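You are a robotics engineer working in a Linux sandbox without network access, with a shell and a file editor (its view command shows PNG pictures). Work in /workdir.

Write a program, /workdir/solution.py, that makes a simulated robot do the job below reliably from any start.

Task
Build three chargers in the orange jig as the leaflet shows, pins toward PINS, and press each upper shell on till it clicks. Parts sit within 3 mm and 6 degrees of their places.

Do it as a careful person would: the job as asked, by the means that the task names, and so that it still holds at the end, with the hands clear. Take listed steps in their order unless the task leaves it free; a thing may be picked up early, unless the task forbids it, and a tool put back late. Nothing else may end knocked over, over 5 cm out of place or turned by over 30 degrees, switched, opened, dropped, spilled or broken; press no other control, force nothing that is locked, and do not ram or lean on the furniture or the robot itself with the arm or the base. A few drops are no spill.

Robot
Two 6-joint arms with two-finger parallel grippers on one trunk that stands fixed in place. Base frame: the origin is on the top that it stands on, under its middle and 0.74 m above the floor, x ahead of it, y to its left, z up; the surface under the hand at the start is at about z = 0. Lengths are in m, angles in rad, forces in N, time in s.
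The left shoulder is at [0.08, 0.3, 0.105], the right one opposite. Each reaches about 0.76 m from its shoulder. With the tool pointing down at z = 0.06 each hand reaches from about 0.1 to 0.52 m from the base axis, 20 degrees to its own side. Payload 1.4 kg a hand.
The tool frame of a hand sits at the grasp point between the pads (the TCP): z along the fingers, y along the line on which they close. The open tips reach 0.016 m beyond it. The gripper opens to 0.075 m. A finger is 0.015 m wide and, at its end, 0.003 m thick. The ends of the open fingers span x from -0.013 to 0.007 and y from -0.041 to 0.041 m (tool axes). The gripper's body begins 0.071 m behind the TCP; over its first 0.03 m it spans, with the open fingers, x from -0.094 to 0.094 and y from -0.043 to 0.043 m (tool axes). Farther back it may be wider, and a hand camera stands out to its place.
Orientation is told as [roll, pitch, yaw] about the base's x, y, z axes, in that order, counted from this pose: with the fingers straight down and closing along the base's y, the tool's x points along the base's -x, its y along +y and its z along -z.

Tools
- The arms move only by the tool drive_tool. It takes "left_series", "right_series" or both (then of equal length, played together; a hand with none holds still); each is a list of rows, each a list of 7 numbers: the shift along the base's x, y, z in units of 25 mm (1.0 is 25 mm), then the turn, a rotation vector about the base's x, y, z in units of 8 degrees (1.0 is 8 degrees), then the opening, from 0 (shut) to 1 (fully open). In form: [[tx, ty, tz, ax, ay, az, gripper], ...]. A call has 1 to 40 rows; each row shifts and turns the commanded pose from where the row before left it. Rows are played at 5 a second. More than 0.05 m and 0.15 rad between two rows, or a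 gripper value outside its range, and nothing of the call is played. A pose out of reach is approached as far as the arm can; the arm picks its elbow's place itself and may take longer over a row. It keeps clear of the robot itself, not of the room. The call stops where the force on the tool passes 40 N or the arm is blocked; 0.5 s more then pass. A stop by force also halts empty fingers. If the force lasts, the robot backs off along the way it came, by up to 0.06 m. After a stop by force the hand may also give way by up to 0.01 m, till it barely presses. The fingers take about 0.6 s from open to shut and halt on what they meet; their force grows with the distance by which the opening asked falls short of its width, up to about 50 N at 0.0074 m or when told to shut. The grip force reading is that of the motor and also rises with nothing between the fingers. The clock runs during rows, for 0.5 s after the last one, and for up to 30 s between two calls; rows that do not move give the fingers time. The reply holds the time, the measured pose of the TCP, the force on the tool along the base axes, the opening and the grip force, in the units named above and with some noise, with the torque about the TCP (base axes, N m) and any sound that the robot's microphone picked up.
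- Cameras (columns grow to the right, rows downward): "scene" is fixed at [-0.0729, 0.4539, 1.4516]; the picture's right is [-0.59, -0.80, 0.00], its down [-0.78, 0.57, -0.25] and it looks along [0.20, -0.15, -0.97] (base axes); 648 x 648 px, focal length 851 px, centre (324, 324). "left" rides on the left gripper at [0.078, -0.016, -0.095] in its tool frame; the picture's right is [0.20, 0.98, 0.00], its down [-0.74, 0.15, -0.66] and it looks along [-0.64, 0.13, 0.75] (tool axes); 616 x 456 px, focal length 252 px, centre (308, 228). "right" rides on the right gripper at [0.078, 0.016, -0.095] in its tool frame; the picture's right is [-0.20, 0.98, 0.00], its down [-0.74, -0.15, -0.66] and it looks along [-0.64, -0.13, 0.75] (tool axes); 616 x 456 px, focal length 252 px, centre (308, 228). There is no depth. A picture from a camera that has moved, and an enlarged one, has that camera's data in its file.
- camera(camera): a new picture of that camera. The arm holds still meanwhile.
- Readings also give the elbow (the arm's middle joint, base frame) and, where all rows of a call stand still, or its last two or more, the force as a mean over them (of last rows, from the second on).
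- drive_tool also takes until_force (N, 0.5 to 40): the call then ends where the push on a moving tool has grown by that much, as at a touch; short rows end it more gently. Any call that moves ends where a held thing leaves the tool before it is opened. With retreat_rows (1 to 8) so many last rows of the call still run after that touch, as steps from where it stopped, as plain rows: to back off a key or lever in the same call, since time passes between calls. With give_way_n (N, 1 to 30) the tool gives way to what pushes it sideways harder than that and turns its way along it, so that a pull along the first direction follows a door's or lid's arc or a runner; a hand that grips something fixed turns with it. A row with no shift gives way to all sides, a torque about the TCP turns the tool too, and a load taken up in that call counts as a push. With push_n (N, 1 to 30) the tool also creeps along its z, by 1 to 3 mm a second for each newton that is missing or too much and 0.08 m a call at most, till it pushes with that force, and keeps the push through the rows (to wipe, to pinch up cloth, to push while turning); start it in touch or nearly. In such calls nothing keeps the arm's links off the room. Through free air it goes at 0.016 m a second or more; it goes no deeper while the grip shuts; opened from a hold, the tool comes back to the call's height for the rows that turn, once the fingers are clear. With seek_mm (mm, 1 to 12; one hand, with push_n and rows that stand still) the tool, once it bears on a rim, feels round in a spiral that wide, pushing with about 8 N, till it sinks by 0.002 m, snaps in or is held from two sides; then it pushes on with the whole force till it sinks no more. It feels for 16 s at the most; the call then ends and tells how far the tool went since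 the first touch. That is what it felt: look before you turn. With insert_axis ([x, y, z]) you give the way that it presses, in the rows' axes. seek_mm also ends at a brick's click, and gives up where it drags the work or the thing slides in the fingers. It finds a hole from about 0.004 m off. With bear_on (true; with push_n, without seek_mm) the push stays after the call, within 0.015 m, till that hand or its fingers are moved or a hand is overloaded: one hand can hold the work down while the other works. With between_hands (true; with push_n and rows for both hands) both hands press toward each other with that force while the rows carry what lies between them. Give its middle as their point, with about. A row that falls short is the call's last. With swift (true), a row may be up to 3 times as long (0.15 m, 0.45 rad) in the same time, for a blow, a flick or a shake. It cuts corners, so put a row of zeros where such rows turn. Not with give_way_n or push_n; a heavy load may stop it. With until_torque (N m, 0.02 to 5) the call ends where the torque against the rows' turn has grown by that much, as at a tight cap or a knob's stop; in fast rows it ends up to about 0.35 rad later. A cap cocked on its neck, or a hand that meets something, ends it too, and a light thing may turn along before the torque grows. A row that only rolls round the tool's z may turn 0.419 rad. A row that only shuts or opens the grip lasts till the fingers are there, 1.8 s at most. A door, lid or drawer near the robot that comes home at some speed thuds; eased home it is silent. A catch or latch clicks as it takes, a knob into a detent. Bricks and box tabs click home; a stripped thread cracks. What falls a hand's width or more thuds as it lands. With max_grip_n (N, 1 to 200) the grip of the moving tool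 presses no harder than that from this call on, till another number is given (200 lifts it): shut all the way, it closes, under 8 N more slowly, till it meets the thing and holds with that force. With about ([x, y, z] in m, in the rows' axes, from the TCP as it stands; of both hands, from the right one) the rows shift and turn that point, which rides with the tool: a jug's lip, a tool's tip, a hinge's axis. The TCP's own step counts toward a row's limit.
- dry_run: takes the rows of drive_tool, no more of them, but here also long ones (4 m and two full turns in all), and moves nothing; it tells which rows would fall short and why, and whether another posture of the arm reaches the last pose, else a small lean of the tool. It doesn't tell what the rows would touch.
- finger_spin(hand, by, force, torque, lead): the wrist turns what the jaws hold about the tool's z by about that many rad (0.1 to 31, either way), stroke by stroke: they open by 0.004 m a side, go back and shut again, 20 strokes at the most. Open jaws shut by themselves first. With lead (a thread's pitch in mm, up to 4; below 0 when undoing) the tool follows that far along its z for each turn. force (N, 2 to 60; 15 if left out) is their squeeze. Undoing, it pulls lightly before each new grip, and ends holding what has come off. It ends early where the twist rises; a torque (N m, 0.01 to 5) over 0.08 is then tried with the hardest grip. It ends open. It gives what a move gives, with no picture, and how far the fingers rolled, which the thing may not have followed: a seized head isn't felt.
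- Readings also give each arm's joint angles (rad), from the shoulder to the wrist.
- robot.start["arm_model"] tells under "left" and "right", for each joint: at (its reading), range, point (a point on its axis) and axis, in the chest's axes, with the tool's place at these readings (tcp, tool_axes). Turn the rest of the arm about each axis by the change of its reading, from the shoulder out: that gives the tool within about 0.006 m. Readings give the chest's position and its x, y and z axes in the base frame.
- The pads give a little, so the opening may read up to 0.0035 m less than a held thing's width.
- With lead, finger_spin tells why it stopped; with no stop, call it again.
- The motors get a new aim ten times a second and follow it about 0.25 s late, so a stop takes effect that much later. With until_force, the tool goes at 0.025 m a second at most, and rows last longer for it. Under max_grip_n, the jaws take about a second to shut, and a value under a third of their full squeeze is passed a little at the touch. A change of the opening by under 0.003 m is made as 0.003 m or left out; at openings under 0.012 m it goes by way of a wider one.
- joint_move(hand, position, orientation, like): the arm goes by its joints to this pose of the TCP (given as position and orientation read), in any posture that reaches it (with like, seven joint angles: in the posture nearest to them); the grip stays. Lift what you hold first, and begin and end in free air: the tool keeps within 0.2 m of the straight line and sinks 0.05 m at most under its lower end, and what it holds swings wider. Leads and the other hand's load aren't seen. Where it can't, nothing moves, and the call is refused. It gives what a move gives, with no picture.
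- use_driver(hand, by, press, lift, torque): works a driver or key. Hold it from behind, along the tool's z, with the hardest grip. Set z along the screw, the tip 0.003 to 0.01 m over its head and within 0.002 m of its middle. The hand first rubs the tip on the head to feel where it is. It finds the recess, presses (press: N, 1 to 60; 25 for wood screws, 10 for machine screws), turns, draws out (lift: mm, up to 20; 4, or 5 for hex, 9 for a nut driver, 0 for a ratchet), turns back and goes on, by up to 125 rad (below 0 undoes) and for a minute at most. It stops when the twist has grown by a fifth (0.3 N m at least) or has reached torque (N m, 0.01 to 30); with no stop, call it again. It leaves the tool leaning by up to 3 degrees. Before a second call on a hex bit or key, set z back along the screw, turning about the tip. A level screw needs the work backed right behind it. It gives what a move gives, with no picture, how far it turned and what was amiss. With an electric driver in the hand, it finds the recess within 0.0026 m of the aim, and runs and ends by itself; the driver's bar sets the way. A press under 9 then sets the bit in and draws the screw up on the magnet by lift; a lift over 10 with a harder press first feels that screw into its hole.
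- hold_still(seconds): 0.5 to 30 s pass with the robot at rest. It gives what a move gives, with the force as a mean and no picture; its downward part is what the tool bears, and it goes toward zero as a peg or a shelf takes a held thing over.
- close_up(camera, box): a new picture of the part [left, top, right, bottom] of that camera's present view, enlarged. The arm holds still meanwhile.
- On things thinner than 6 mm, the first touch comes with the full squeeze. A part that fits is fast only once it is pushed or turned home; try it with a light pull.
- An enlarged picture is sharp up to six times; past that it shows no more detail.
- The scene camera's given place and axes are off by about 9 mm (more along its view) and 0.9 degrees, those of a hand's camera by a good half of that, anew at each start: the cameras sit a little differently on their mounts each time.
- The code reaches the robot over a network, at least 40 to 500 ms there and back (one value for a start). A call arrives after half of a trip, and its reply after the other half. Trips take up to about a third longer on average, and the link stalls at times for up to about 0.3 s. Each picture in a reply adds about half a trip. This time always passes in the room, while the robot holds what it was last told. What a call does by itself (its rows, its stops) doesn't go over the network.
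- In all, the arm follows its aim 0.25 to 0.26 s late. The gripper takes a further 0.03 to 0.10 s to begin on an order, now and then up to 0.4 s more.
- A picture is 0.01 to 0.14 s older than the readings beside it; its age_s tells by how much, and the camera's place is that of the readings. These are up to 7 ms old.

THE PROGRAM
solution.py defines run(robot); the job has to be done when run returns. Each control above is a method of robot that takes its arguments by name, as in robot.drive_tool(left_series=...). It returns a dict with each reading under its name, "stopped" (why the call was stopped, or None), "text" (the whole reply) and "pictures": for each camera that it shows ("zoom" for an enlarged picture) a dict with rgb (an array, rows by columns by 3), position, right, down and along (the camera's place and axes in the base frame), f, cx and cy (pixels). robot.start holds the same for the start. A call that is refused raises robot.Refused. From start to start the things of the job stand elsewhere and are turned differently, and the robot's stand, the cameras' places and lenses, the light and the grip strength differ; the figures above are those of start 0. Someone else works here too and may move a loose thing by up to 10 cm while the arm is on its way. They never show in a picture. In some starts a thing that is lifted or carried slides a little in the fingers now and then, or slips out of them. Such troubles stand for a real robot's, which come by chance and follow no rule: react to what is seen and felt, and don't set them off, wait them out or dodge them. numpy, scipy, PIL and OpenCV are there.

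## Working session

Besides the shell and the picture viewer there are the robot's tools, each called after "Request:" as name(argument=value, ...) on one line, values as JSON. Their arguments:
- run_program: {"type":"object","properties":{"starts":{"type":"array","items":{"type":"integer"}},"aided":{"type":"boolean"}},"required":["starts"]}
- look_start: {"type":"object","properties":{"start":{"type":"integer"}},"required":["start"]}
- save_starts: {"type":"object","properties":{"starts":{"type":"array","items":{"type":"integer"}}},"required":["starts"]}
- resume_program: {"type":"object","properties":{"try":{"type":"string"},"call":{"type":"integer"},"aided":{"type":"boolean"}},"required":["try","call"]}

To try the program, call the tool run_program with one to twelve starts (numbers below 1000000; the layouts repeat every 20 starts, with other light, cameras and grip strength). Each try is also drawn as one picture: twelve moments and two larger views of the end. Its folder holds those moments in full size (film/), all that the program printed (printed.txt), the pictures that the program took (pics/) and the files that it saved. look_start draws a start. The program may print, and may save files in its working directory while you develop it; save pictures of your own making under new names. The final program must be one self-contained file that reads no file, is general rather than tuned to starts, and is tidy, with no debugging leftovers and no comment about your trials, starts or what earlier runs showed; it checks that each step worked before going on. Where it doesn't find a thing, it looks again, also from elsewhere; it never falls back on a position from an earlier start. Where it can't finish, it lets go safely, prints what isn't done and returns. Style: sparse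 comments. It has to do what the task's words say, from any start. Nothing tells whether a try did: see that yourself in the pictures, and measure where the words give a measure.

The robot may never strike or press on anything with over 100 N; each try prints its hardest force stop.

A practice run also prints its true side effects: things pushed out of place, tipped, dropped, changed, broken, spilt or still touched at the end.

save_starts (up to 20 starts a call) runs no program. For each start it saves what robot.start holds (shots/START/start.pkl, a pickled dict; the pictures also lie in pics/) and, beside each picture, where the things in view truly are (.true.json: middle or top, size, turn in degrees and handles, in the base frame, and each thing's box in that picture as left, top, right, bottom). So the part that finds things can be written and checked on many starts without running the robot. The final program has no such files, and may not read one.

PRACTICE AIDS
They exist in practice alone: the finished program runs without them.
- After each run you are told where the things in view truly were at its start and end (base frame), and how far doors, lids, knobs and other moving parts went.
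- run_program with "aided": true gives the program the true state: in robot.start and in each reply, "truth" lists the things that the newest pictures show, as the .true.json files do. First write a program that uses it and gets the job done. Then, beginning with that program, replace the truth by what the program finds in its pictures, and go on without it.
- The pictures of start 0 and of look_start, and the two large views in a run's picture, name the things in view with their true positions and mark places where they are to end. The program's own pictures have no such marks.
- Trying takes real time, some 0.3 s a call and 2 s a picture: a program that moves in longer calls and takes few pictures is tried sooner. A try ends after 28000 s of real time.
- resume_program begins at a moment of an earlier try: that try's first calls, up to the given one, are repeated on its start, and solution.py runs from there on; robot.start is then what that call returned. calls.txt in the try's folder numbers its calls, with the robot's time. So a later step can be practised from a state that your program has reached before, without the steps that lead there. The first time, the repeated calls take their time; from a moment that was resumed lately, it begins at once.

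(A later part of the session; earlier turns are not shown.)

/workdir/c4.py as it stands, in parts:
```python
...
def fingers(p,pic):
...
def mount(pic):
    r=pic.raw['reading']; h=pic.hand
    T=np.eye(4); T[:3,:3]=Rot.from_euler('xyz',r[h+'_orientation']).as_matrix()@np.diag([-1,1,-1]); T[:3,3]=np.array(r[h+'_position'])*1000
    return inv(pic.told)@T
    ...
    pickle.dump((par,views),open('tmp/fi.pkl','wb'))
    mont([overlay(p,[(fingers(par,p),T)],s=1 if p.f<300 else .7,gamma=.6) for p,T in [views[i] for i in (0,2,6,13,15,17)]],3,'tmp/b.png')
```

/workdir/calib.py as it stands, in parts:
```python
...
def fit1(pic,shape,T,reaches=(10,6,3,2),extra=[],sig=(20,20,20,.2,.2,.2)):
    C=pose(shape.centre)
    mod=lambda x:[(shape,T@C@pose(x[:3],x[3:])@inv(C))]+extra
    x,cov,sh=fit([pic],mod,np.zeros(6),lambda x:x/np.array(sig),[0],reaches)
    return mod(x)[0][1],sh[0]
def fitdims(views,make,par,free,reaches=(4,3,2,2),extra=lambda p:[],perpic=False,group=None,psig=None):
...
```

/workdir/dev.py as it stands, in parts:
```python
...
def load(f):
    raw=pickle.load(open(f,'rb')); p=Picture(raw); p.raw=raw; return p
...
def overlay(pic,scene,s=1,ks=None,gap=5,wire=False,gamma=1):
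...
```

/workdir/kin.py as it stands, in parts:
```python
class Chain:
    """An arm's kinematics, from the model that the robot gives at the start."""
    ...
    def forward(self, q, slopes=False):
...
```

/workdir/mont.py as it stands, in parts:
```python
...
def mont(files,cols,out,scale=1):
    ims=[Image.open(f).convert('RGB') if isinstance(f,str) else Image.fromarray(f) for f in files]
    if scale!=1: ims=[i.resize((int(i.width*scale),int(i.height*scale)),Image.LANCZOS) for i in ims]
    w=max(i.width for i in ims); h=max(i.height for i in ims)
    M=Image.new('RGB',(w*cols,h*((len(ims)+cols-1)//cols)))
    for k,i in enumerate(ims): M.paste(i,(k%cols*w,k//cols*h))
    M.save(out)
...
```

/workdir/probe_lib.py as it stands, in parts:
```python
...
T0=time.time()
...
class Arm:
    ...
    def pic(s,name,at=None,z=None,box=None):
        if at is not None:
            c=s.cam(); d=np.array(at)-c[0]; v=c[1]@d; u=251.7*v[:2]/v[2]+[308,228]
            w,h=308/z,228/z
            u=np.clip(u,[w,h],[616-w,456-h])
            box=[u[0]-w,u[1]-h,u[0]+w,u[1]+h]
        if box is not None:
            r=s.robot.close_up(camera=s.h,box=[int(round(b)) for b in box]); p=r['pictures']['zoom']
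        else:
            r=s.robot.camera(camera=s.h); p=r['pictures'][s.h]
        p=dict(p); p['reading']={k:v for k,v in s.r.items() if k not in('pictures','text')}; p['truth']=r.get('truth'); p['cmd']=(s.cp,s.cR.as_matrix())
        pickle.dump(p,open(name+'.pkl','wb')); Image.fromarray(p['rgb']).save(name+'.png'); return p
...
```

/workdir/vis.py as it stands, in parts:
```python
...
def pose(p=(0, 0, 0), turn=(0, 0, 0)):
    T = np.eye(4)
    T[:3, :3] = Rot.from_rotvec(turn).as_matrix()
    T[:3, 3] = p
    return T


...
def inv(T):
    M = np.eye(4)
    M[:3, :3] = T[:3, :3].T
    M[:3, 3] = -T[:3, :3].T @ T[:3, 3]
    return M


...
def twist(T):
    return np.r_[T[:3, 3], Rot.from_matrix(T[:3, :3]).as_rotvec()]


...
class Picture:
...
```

```bash
cd /workdir; cat > c6.py <<'EOF'
from calib import *
exec(open('kin.py').read())
out,G=pickle.load(open('tmp/id.pkl','rb'))
st=pickle.load(open('shots/10/start.pkl','rb')); ch=Chain(st['arm_model']['left'],pose(np.array(st['chest position'])*1000))
E=np.array([o['q']-o['qm'] for o in out]); Q=np.array([o['q'] for o in out]); QM=np.array([o['qm'] for o in out])
tau=[]
for o in out:
    T,J=ch.forward(o['qm'],True); tau.append(J[:3].T@np.array(o['r']['left_force'])/1000+J[3:].T@np.array(o['r']['left_torque']))
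tau=np.array(tau)
for j in range(6):
    a=np.polyfit(E[:,j],tau[:,j],1); print(j,'K',a,'res',np.std(tau[:,j]-np.polyval(a,E[:,j])),'ja diff',np.mean([o['ja'][j]-o['qm'][j] for o in out])*1e3,np.std([o['ja'][j]-o['qm'][j] for o in out])*1e3)
np.set_printoptions(precision=0,suppress=True,linewidth=220)
for j in range(6):
    pre=(Q[1:,j]-QM[:-1,j])*1e3; post=E[1:,j]*1e3; i=np.argsort(pre)
    print(j,'pre ',' '.join(f'{v:3.0f}' for v in pre[i][::2])); print(j,'post',' '.join(f'{v:3.0f}' for v in post[i][::2]))
EOF
python3 c6.py
cat > c7.py <<'EOF'
from c4 import *
import calib
par=dict(tx=-7,tt=3,nk=0,ki=0.5,ko=7.5,kz=-11,kx=-37,nb=0,bi=2.5,bo=22,bz=-48,bx=-85)
views=[];group=[];T0s=[]
def add(ps):
    p=ps[0]; T0=mount(p); S=fingers(par,p)
    best=None
    T,sh=fit1(p,S,T0,(20,14,9,5),sig=(4,4,4,.003,.003,.003))
    if sh[0]<.4: return
    g=len(T0s); T0s.append(T0)
    for p in ps: views.append((p,T)); group.append(g)
for h in ('left','right'):
    ps=[load(f'runs/008_start10/f{h}_{k}_{z}.pkl') for k in range(4) for z in ('full','z')]
    for p in ps: p.hand=h
    add(ps)
for s in range(20):
    d=pickle.load(open(f'shots/{s}/start.pkl','rb'))
    for h in ('left','right'):
        p=Picture(d['pictures'][h]); p.raw=dict(reading=d); p.hand=h; add([p])
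print(len(T0s))
for it in range(3):
    par,views=fitdims(views,fingers,par,[k for k in par if k not in('bz','nk','nb','kx','bx')]+(['kx','bx','nk','nb'] if it else []),reaches=(5,3,2),perpic=True,group=group,psig=[3,3,3,.001,.001,.001])
    off=np.array([twist(inv(T0s[g])@views[group.index(g)][1]) for g in range(len(T0s))]); print(off.mean(0),off.std(0))
pickle.dump((par,views),open('tmp/fi2.pkl','wb'))
mont([overlay(p,[(fingers(par,p),T)],s=1,gamma=.6) for p,T in [views[i] for i in (1,5,7,9,11,12)]],3,'tmp/b.png')
EOF
python3 c7.py | cut -c1-330
```

```text
0 K [-20.872  -0.033] res 0.2136330590878776 ja diff -0.21676383603746788 0.753321334222585
1 K [ 1.6   -0.012] res 0.3732961705374247 ja diff -0.7336509372496003 0.9251470364321888
2 K [-70.027   0.101] res 0.7231224273932425 ja diff 0.8514006040344566 1.3197234367322483
3 K [-3.046  0.028] res 0.5934031566520683 ja diff -0.5840882778769749 1.018959560995637
4 K [-5.678  0.026] res 0.11513651228326978 ja diff -0.18137282928181822 0.8748170616546603
5 K [-7.38  -0.015] res 0.09279880804709212 ja diff -0.46067198775664664 0.8115980018527383
0 pre  -18  -9  -8  -8  -7  -6  -5  -5  -5  -5  -5  -4  -4  -3  -2  -2  -2  -2  -1  -1  -0  -0   0   0   1   1   2   2   2   2   2   3   3   3   3   3   4   4   4   5   5   6   6   7   8   8   9  13
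0 post  -2  -4  -4  -1  -7  -5  -3  -3  -3  -3  -2  -3   0  -4  -3  -2  -1  -0   0  -1  -0  -1  -3   0  -1   0   1   0   2   1   3   0   3  -0   3   2   3   2   4   2   2   6   4   4   5   2   4   2
1 pre  -24 -21 -17 -14 -14 -12  -9  -8  -7  -6  -5  -5  -5  -4  -3  -3  -2  -1  -1  -1  -0   0   1   1   2   2   3   3   3   3   4   5   5   5   5   6   6   7   7   8   8   9   9  10  11  12  13  17
1 post -15 -18  -8 -12 -11 -10  -9  -8  -7  -5  -3  -6  -5  -4  -5  -2  -2  -3  -1  -1  -0  -1   1   3   1   2   3   4   4   4   5   6   6   2   4   7   4   7   8   6   7   8   8   5  11  10   7  11
2 pre  -22 -14 -13 -12 -10 -10  -9  -8  -7  -6  -5  -5  -4  -4  -3  -2  -2  -1  -1  -1   0   1   1   1   1   2   2   2   3   3   4   4   4   5   5   5   6   7   7   8  10  10  11  14  15  15  17  21
2 post -10  -3 -11 -10  -2   1  -5  -8  -6  -4  -3  -3   1  -3  -5  -6  -1  -2   0   3   4  -2   3   0   1  -0   2   1   5   4   1   4   6   4   4   4   7   8   1   2   7  10  10  10  12   9  12   3
3 pre  -27 -22 -20 -20 -18 -17 -15 -15 -13 -12 -11  -8  -7  -7  -6  -5  -5  -5  -5  -3  -2  -2  -0  -0   0   1   2   2   3   4   4   5   5   6   7   7   8   8  10  11  12  12  14  16  19  20  24  34
3 post  -2   1  -4  -9  -2  -6  -6  -5  -0  -2  -5 -11  -0   0  -4  -3  -6  -4  -1  -2  -4  -1  -3  -1  -5   2  -0   1   2   1   1   4   3   4   2  -1   8  -0   4   7  -1   6   2  -4   5  -0   2   0
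4 pre  -25 -23 -21 -19 -18 -15 -13 -11 -11 -10  -8  -8  -8  -7  -7  -6  -6  -5  -5  -4  -2  -2  -1  -0   0   1   1   3   4   5   5   5   7   7   8   9   9  11  11  12  13  13  14  16  17  26  28  32
4 post  -8  -6  -8  -5  -7  -6  -9 -11  -4  -6  -4  -6  -1  -7  -5  -1  -6  -7  -4  -1  -1  -1  -0   0  -0  -0   2   4   3   3   5   3   7   6   6   7  10  11   7  12   4   8   8   4   8   9   9   6
5 pre  -32 -24 -19 -15 -14 -14 -12 -11 -10 -10  -9  -9  -8  -8  -7  -7  -6  -5  -5  -4  -4  -3  -2  -1  -0   1   1   1   2   3   4   5   6   7   7   7  10  10  10  11  12  12  13  14  14  15  18  23
5 post  -7  -5  -5  -2  -4 -10  -6  -4  -1  -6  -5  -4  -8  -6  -5  -4  -6  -3  -3  -4   0  -3   1  -2  -0   2  -2   3   1   1  -1  -1   4   7  -1   2   0   7   5   2   8   9   9   2   6   6   4   4
38
tx=-4.50(0.11) tt=2.70(0.03) ki=2.05(0.02) ko=7.95(0.03) kz=-12.29(0.08) bi=2.41(0.06) bo=22.88(0.04)
rms/share 0.35/0.88 0.47/0.77 0.28/0.97 0.40/0.92 0.34/0.84 0.38/0.81 0.41/0.70 0.42/0.60 0.38/0.88 0.49/0.80 0.35/0.97 0.34/0.91 0.38/0.80 0.47/0.74 0.43/0.79 0.52/0.66 0.35/0.92 0.39/0.92 0.42/0.59 0.40/0.93 0.38/0.94 0.37/0.55 0.42/0.89 0.33/0.72 0.37/0.93 0.40/0.89 0.38/0.93 0.35/0.95 0.39/0.93 0.41/0.91 0.33/0.94 0.45/0.90 
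[-1.287 -0.75  -0.991  0.001 -0.007  0.   ] [4.366 3.127 5.613 0.005 0.003 0.003]
tx=-4.82(0.12) tt=2.89(0.03) ki=0.80(0.02) ko=7.74(0.04) kz=-11.68(0.08) bi=3.07(0.04) bo=22.85(0.08) kx=-29.26(0.11) bx=-58.37(1.11) nk=0.18(0.07) nb=0.11(0.10)
rms/share 0.28/0.91 0.44/0.85 0.25/0.98 0.36/0.94 0.36/0.85 0.42/0.81 0.26/0.90 0.36/0.84 0.29/0.93 0.42/0.92 0.19/1.00 0.35/0.95 0.28/0.96 0.42/0.87 0.31/0.96 0.45/0.89 0.30/0.97 0.23/0.99 0.36/0.66 0.17/1.00 0.24/0.99 0.28/0.56 0.25/0.99 0.34/0.76 0.25/0.98 0.31/0.94 0.26/0.98 0.22/0.99 0.25/0.99 0.28/0.95 0.21/0.93 0.25/1.00 
[-1.563 -0.745 -0.704  0.001 -0.007  0.   ] [4.374 3.135 5.602 0.005 0.004 0.004]
tx=-4.83(0.12) tt=2.95(0.03) ki=0.53(0.02) ko=7.36(0.04) kz=-9.04(0.07) bi=3.23(0.04) bo=22.92(0.08) kx=-26.54(0.11) bx=-59.41(0.83) nk=-0.54(0.07) nb=-0.20(0.10)
rms/share 0.29/0.92 0.48/0.86 0.26/0.98 0.41/0.96 0.36/0.89 0.48/0.79 0.30/0.92 0.53/0.82 0.28/0.96 0.50/0.89 0.23/0.99 0.48/0.95 0.28/0.95 0.53/0.89 0.32/0.93 0.54/0.90 0.33/0.98 0.27/0.99 0.44/0.69 0.22/1.00 0.25/0.99 0.29/0.56 0.29/0.99 0.30/0.80 0.27/0.98 0.39/0.95 0.30/0.97 0.25/0.99 0.27/0.99 0.30/0.94 0.35/0.98 0.27/1.00 
[-1.382 -0.752 -0.617  0.001 -0.007  0.   ] [4.394 3.134 5.562 0.005 0.005 0.004]
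```

View /workdir/tmp/b.png

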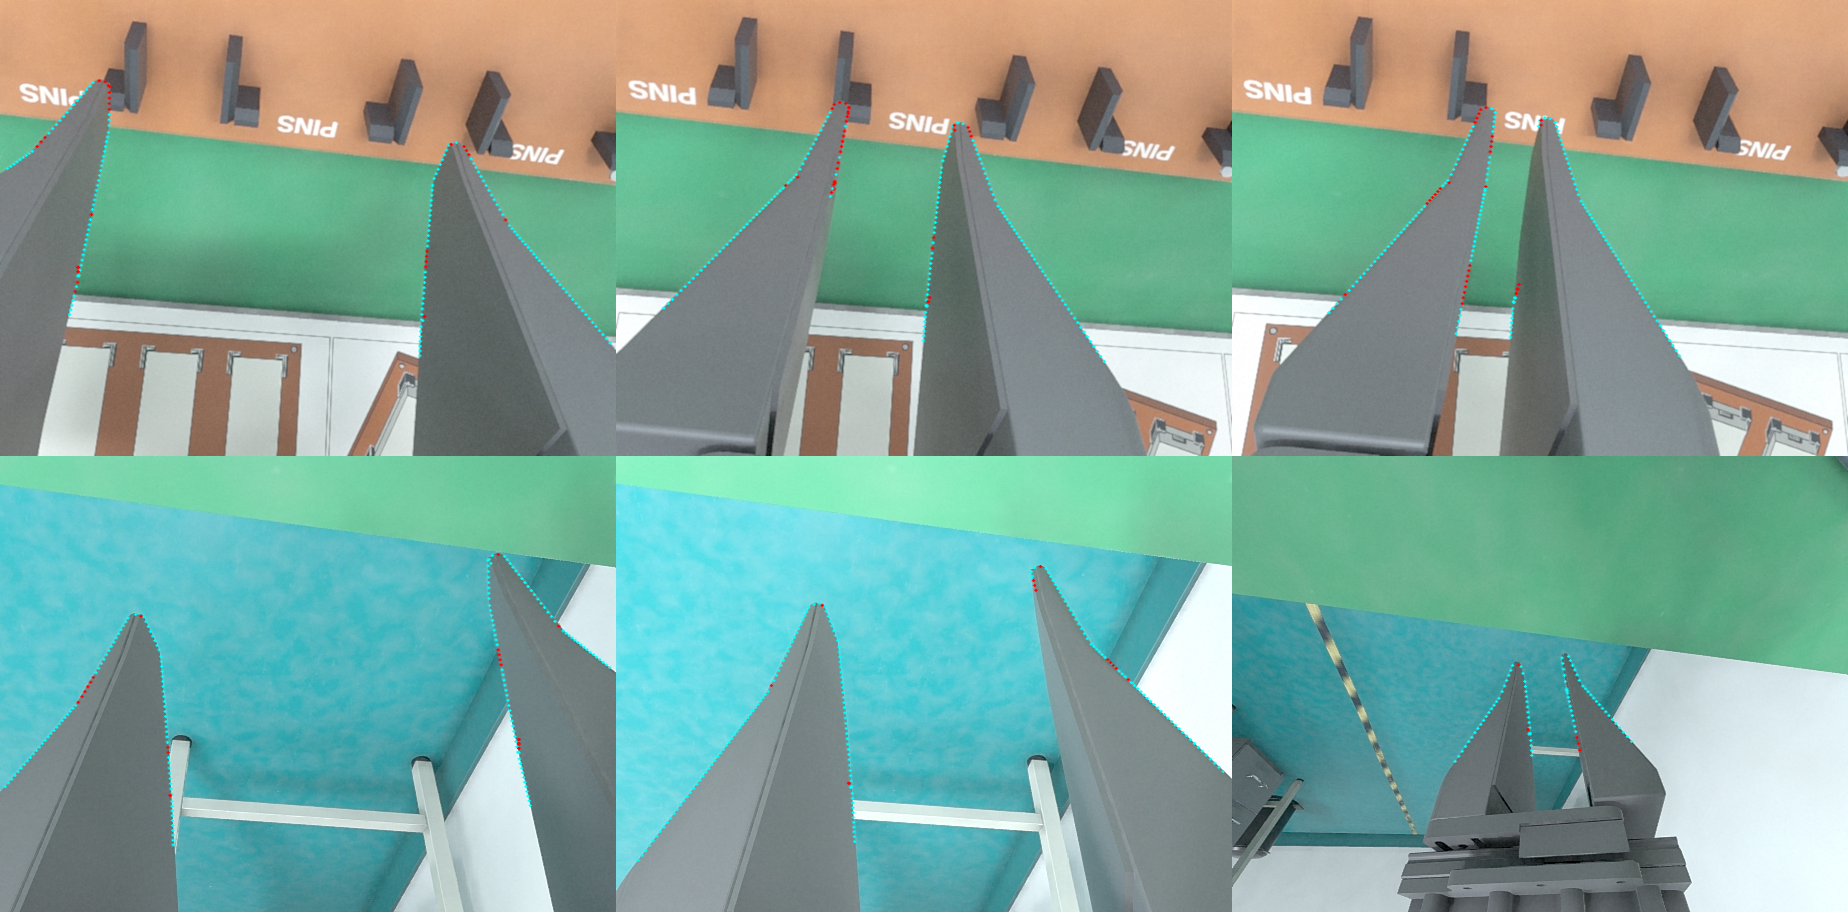

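```bash
cd /workdir && ls -la && cat vis.py
```

```text
total 124
drwxr-xr-x  7 agent agent  4096 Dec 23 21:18 .
drwxr-xr-x 22 root  root   4096 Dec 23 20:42 ..
-rw-r--r--  1 agent agent  1384 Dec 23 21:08 c2.py
-rw-r--r--  1 agent agent  1884 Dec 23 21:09 c3.py
-rw-r--r--  1 agent agent  2236 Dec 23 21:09 c4.py
-rw-r--r--  1 agent agent  1887 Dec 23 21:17 c5.py
-rw-r--r--  1 agent agent   996 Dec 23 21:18 c6.py
-rw-r--r--  1 agent agent  1243 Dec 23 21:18 c7.py
-rw-r--r--  1 agent agent  1441 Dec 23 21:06 c_jig.py
-rw-r--r--  1 agent agent  1135 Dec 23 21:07 c_jig2.py
-rw-r--r--  1 agent agent  1134 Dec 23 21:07 c_lo.py
-rw-r--r--  1 agent agent  1924 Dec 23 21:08 c_small.py
-rw-r--r--  1 agent agent  3607 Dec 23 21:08 calib.py
-rw-r--r--  1 agent agent  1992 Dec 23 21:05 dev.py
-rw-r--r--  1 agent agent  1706 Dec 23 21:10 kin.py
-rw-r--r--  1 agent agent   573 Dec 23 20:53 mont.py
drwxr-xr-x  2 agent agent  4096 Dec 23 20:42 pics
-rw-r--r--  1 agent agent  2919 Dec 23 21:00 probe_lib.py
drwxr-xr-x  9 agent agent  4096 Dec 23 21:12 runs
drwxr-xr-x 22 agent agent  4096 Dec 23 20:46 shots
-rw-r--r--  1 agent agent 18863 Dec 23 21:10 solution.py
drwxr-xr-x  3 agent agent  4096 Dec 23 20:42 start0
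drwxr-xr-x  2 agent agent  4096 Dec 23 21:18 tmp
-rw-r--r--  1 agent agent 12577 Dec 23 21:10 vis.py
import itertools

import cv2
import numpy as np
from scipy.spatial import ConvexHull
from scipy.spatial.transform import Rotation as Rot

# Lengths are in mm throughout; poses are 4 x 4 matrices.


def pose(p=(0, 0, 0), turn=(0, 0, 0)):
    T = np.eye(4)
    T[:3, :3] = Rot.from_rotvec(turn).as_matrix()
    T[:3, 3] = p
    return T


def flat(x, y, z, yaw):
    return pose((x, y, z), (0, 0, yaw))


def frame(p, axes):
    return pose(p, Rot.from_matrix(np.transpose(axes)).as_rotvec())


def inv(T):
    M = np.eye(4)
    M[:3, :3] = T[:3, :3].T
    M[:3, 3] = -T[:3, :3].T @ T[:3, 3]
    return M


def put(T, pts):
    return np.asarray(pts, float) @ T[:3, :3].T + T[:3, 3]


def twist(T):
    return np.r_[T[:3, 3], Rot.from_matrix(T[:3, :3]).as_rotvec()]


def shift_between(A, B):
    """The shift and the turn, along the base's axes, that take A to B."""
    return np.r_[B[:3, 3] - A[:3, 3], twist(B @ inv(A))[3:]]


def yaw_of(T):
    return float(np.arctan2(T[1, 0] - T[0, 1], T[0, 0] + T[1, 1]))


def wrap(a):
    return (a + np.pi) % (2 * np.pi) - np.pi


def unit(v):
    return v / (np.linalg.norm(v, axis=-1, keepdims=True) + 1e-12)


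def box(xs, ys, zs):
    return list(itertools.product(xs, ys, zs))


class Solid:
    """A convex piece with its rough colours; `bevel` is how far its top and bottom edges are broken."""

    def __init__(self, pts, top, side=None, bevel=(0, 0), track=True):
        pts = np.array(pts, float)
        hull = ConvexHull(pts)
        self.pts = pts[hull.vertices]
        self.planes = hull.equations[np.unique(hull.equations.round(4) + 0.0, axis=0, return_index=True)[1]]
        up = np.clip(self.planes[:, 2:3], 0, 1)
        side = 0.6 * np.array(top) if side is None else np.array(side)
        self.colours = up * np.array(top) + (1 - up) * side
        on = np.abs(self.pts @ self.planes[:, :3].T + self.planes[:, 3]) < 0.01
        self.edges = []
        for a, b in itertools.combinations(range(len(self.planes)), 2):
            ends = self.pts[on[:, a] & on[:, b]]
            if track and len(ends) == 2:
                lean = self.planes[a, 2] + self.planes[b, 2]
                broken = bevel[0] if lean > 0.9 else bevel[1] if lean < -0.9 else 0
                self.edges.append(np.r_[ends[0], ends[1], self.planes[a, :3], self.planes[b, :3], broken])


class Shape:
    def __init__(self, solids):
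        self.solids = solids
        self.pts = np.vstack([s.pts for s in solids])
        self.edges = np.array([e for s in solids for e in s.edges]).reshape(-1, 13)
        self.centre = (self.pts.min(0) + self.pts.max(0)) / 2
        self.balls = np.array([np.r_[s.pts.mean(0), np.linalg.norm(s.pts - s.pts.mean(0), axis=1).max()]
                               for s in solids])

    def cast(self, eye, rays):
        """Depth, colour and normal of what each unit ray hits first."""
        depth = np.full(len(rays), np.inf)
        colour, normal = np.zeros((2, len(rays), 3))
        to = self.balls[:, :3] - eye
        near = (to ** 2).sum(1) - np.maximum(rays @ to.T, 0) ** 2 < self.balls[:, 3] ** 2
        for s, some in zip(self.solids, near.T):
            i = np.flatnonzero(some)
            if not len(i):
                continue
            slope = rays[i] @ s.planes[:, :3].T
            slope[np.abs(slope) < 1e-9] = 1e-9
            t = -(s.planes[:, :3] @ eye + s.planes[:, 3]) / slope
            enter = np.where(slope < 0, t, -np.inf)
            face = enter.argmax(1)
            first = enter.max(1)
            hit = (first < np.where(slope > 0, t, np.inf).min(1)) & (first > 0) & (first < depth[i])
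            i, face = i[hit], face[hit]
            depth[i], colour[i], normal[i] = first[hit], s.colours[face], s.planes[face, :3]
        return depth, colour, normal


class Picture:
    def __init__(self, raw):
        self.rgb = np.asarray(raw["rgb"])
        self.smooth = cv2.GaussianBlur(self.rgb.astype(np.float32), (0, 0), 0.7)
        self.f = raw["f"]
        self.centre = np.array([raw["cx"], raw["cy"]]) - 0.5
        self.size = np.array(self.rgb.shape[1::-1])
        self.told = frame(np.array(raw["position"]) * 1000, [raw["right"], raw["down"], raw["along"]])

    def project(self, pts):
        return self.f * pts[..., :2] / np.maximum(pts[..., 2:], 1e-3) + self.centre

    def rays(self, uv):
        return unit(np.concatenate([(uv - self.centre) / self.f, np.ones(uv.shape[:-1] + (1,))], -1))

    def inside(self, uv, margin=0):
        return ((uv >= margin) & (uv <= self.size - 1 - margin)).all(-1)

    def sample(self, uv):
        return cv2.remap(self.smooth, uv.astype(np.float32), None, cv2.INTER_LINEAR, borderMode=cv2.BORDER_REPLICATE)


def tone(rgb):
    return np.log(np.maximum(rgb, 0) + 20.0)


TABLE = (45, 125, 70)


def trace(scene, rays):
    """Rays from the camera through a scene of (shape, pose in the camera's frame)."""
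    depth = np.full(len(rays), 1e4)
    colour = np.tile(np.array(TABLE, float), (len(rays), 1))
    owner = np.full(len(rays), -1)
    for k, (shape, T) in enumerate(scene):
        d, c, _ = shape.cast(inv(T)[:3, 3], rays @ T[:3, :3])
        hit = d < depth
        depth[hit], colour[hit], owner[hit] = d[hit], c[hit], k
    return depth, colour, owner


def edge_points(pic, shape, T, gap):
    """Points along the edges that face the camera, their pixels and their normals in the picture."""
    E = shape.edges
    eye = inv(T)[:3, 3]
    a, b, n1, n2, bevel = E[:, :3], E[:, 3:6], E[:, 6:9], E[:, 9:12], E[:, 12:]
    f1, f2 = ((eye - a) * n1).sum(1), ((eye - a) * n2).sum(1)
    reach = np.linalg.norm(np.cross(unit(b - a), eye - a), axis=1)
    seen = (np.maximum(f1, f2) > 0) & (put(T, a)[:, 2] > 10) & (put(T, b)[:, 2] > 10)
    # A broken edge shows at its outer line against the background, else at its lower line.
    inward = np.where(np.minimum(f1, f2) > 0.05 * reach, n1[:, 2] > n2[:, 2], np.abs(f1) > np.abs(f2))
    shift = -bevel * np.where(inward[:, None], n1, n2)
    a, b = (a + shift)[seen], (b + shift)[seen]
    along = pic.project(put(T, b)) - pic.project(put(T, a))
    count = np.minimum((np.linalg.norm(along, axis=1) - 3) // gap, 150).astype(int).clip(0)
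    edge = np.repeat(np.arange(len(a)), count)
    t = (np.arange(len(edge)) - np.repeat(np.cumsum(count) - count, count) + 0.7) / (count[edge] + 0.4)
    pts = a[edge] + t[:, None] * (b - a)[edge]
    uv = pic.project(put(T, pts))
    keep = pic.inside(uv, 4)
    return pts[keep], uv[keep], unit(along[edge])[keep] @ [[0, 1], [-1, 0]], edge[keep]


def visible_edges(pic, scene, k, gap=6):
    """The edge points of item k that show, with the step in tone that is expected across each."""
    shape, T = scene[k]
    pts, uv, normal, edge = edge_points(pic, shape, T, gap)
    far = np.linalg.norm(put(T, pts), axis=1)
    aside = 1.2 + 0.5 * pic.f / far[:, None]
    depth, colour, owner = trace(scene, pic.rays(np.vstack([uv - aside * normal, uv + aside * normal])))
    depth, colour, owner = depth.reshape(2, -1), colour.reshape(2, -1, 3), owner.reshape(2, -1)
    slack = 1.5 + 4 * aside[:, 0] * far / pic.f
    mine = ((owner == k) & (np.abs(depth - far) < slack)).any(0) & (depth.min(0) > far - slack)
    step = tone(colour[1]) - tone(colour[0])
    keep = mine & (np.linalg.norm(step, axis=1) > 0.3)
    return pts[keep], uv[keep], normal[keep], step[keep], edge[keep]


def edge_profiles(pic, uv, normal, step, reach):
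    """How strongly the picture shows the expected step at each offset along the normals."""
    offsets = np.arange(-reach - 1.5, reach + 1.6, 0.5)
    line = uv[:, None] + offsets[:, None] * normal[:, None]
    along = (normal @ [[0, 1], [-1, 0]])[:, None]
    colour = sum(pic.sample(line + s * along) for s in (-2.2, -0.7, 0.7, 2.2)) / 4
    before, after = colour[:, :-4], colour[:, 4:]
    scale = (before + after) / 2 + 20
    way = unit(step)[:, None]
    change = (after - before) / scale
    strength = (change * way).sum(2)
    strength = np.minimum(strength, 2 * strength - 0.5 * np.linalg.norm(change, axis=2))
    return offsets[2:-2], strength, ((after - before) * way).sum(2)


def edge_hits(pic, uv, normal, step, reach, most=3):
    """Up to `most` offsets per point at which such a step peaks, and their quality (0 to 1)."""
    offsets, strength, slope = edge_profiles(pic, uv, normal, step, reach)
    left, mid, right = slope[:, :-2], slope[:, 1:-1], slope[:, 2:]
    peak = (mid > left) & (mid >= right) & (mid > 3)
    size = np.linalg.norm(step, axis=1)[:, None]
    quality = np.where(peak, strength[:, 1:-1] / (0.12 + 0.2 * size), 0).clip(0)
    at = offsets[1:-1] + 0.25 * (left - right) / np.where(peak, left - 2 * mid + right, -1)
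    best = np.argsort(-quality, axis=1)[:, :most]
    quality = np.take_along_axis(quality, best, 1)
    quality = quality / np.maximum(quality[:, :1], 1)
    return np.take_along_axis(at, best, 1), np.where(quality > 0.15, quality, 0)


class Match:
    """The edge points of one item in one picture, with the steps found near them."""

    def __init__(self, pic, scene, k, reach, gap=6):
        self.pic = pic
        self.pts, self.uv, self.normal, step, self.edge = visible_edges(pic, scene, k, gap)
        self.at, self.quality = np.zeros((2, len(self.uv), 1))
        if len(self.uv):
            self.at, self.quality = edge_hits(pic, self.uv, self.normal, step, reach)
        # The errors along one edge are alike, so a long edge counts for less than its points.
        self.worth = np.minimum(1, (4 / np.bincount(self.edge)[self.edge]) ** 0.5)

    def moved(self, T):
        return ((self.pic.project(put(T, self.pts)) - self.uv) * self.normal).sum(1)

    def pull(self, T, blur):
        miss = self.at - self.moved(T)[:, None]
        like = self.quality * np.exp(-0.5 * (miss / blur) ** 2)
        total = like.sum(1)
        return (like * miss).sum(1) / (total + 1e-9), self.worth * total / (total + 0.15)

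    def found(self, T, within=1.2):
        near = np.abs(self.at - self.moved(T)[:, None]) < within
        return np.minimum(1, 2 * (self.quality * near).max(1))


def fit(pics, model, x, prior, tracked, reaches=(8, 3), gap=6):
    """Fits the numbers x so that the edges of model(x), a list of (shape, pose), lie on those pictured.

    Returns x, its covariance, and per tracked item the share of its edge points that were found and their count.
    """
    x = np.array(x, float)
    for reach in reaches:
        scene = model(x)
        matches = [(k, Match(p, scene, k, reach, gap)) for p in pics for k in tracked]
        matches = [(k, m) for k, m in matches if len(m.uv)]
        nudged = [model(x + 1e-4 * d) for d in np.eye(len(x))]
        slopes = [np.column_stack([m.moved(s[k][1]) for s in nudged]) / 1e-4 for k, m in matches]
        for blur in np.geomspace(0.6 * reach, max(0.6, 0.2 * reach), 7):
            scene = model(x)
            r = prior(x)
            P = np.column_stack([prior(x + 1e-4 * d) - r for d in np.eye(len(x))]) / 1e-4
            H, g = P.T @ P + 1e-6 * np.eye(len(x)), -P.T @ r
            for (k, m), J in zip(matches, slopes):
                miss, weight = m.pull(scene[k][1], blur)
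                weight = weight / blur ** 2
                H, g = H + J.T @ (J * weight[:, None]), g + J.T @ (weight * miss)
            x = x + np.linalg.solve(H, g)
    scene = model(x)
    shares = {}
    for k in tracked:
        found = np.concatenate([m.found(scene[k][1]) for j, m in matches if j == k] + [[]])
        shares[k] = (float(found.sum() / max(len(found), 1)), len(found))
    return x, np.linalg.inv(H), shares


def step_maps(pic, blur):
    """The picture's tone gradients at two scales of tolerance."""
    img = tone(cv2.GaussianBlur(pic.smooth, (0, 0), blur))
    k = blur * 2.5 / 8
    return np.dstack([cv2.Sobel(img, cv2.CV_32F, 1, 0) * k, cv2.Sobel(img, cv2.CV_32F, 0, 1) * k])


def score_poses(pic, maps, edges, poses):
    """How well the given edge points fit the picture under each of many poses (0 to 1)."""
    pts, _, normal, step, _ = edges
    size = np.linalg.norm(step, axis=1)
    probe = (normal[:, :, None] * (step / size[:, None])[:, None]).reshape(-1, 6) / (0.12 + 0.2 * size[:, None])
    scores = []
    for part in np.array_split(poses, len(poses) // 1000 + 1):
        uv = pic.project(pts @ part[:, :3, :3].transpose(0, 2, 1) + part[:, None, :3, 3])
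        ok = pic.inside(uv)
        i = np.rint(uv * ok[..., None]).astype(int)
        seen = np.einsum("nkc,kc->nk", maps[i[..., 1], i[..., 0]], probe.astype(np.float32))
        scores.append((np.tanh(seen) * ok).mean(1))
    return np.concatenate(scores)
```

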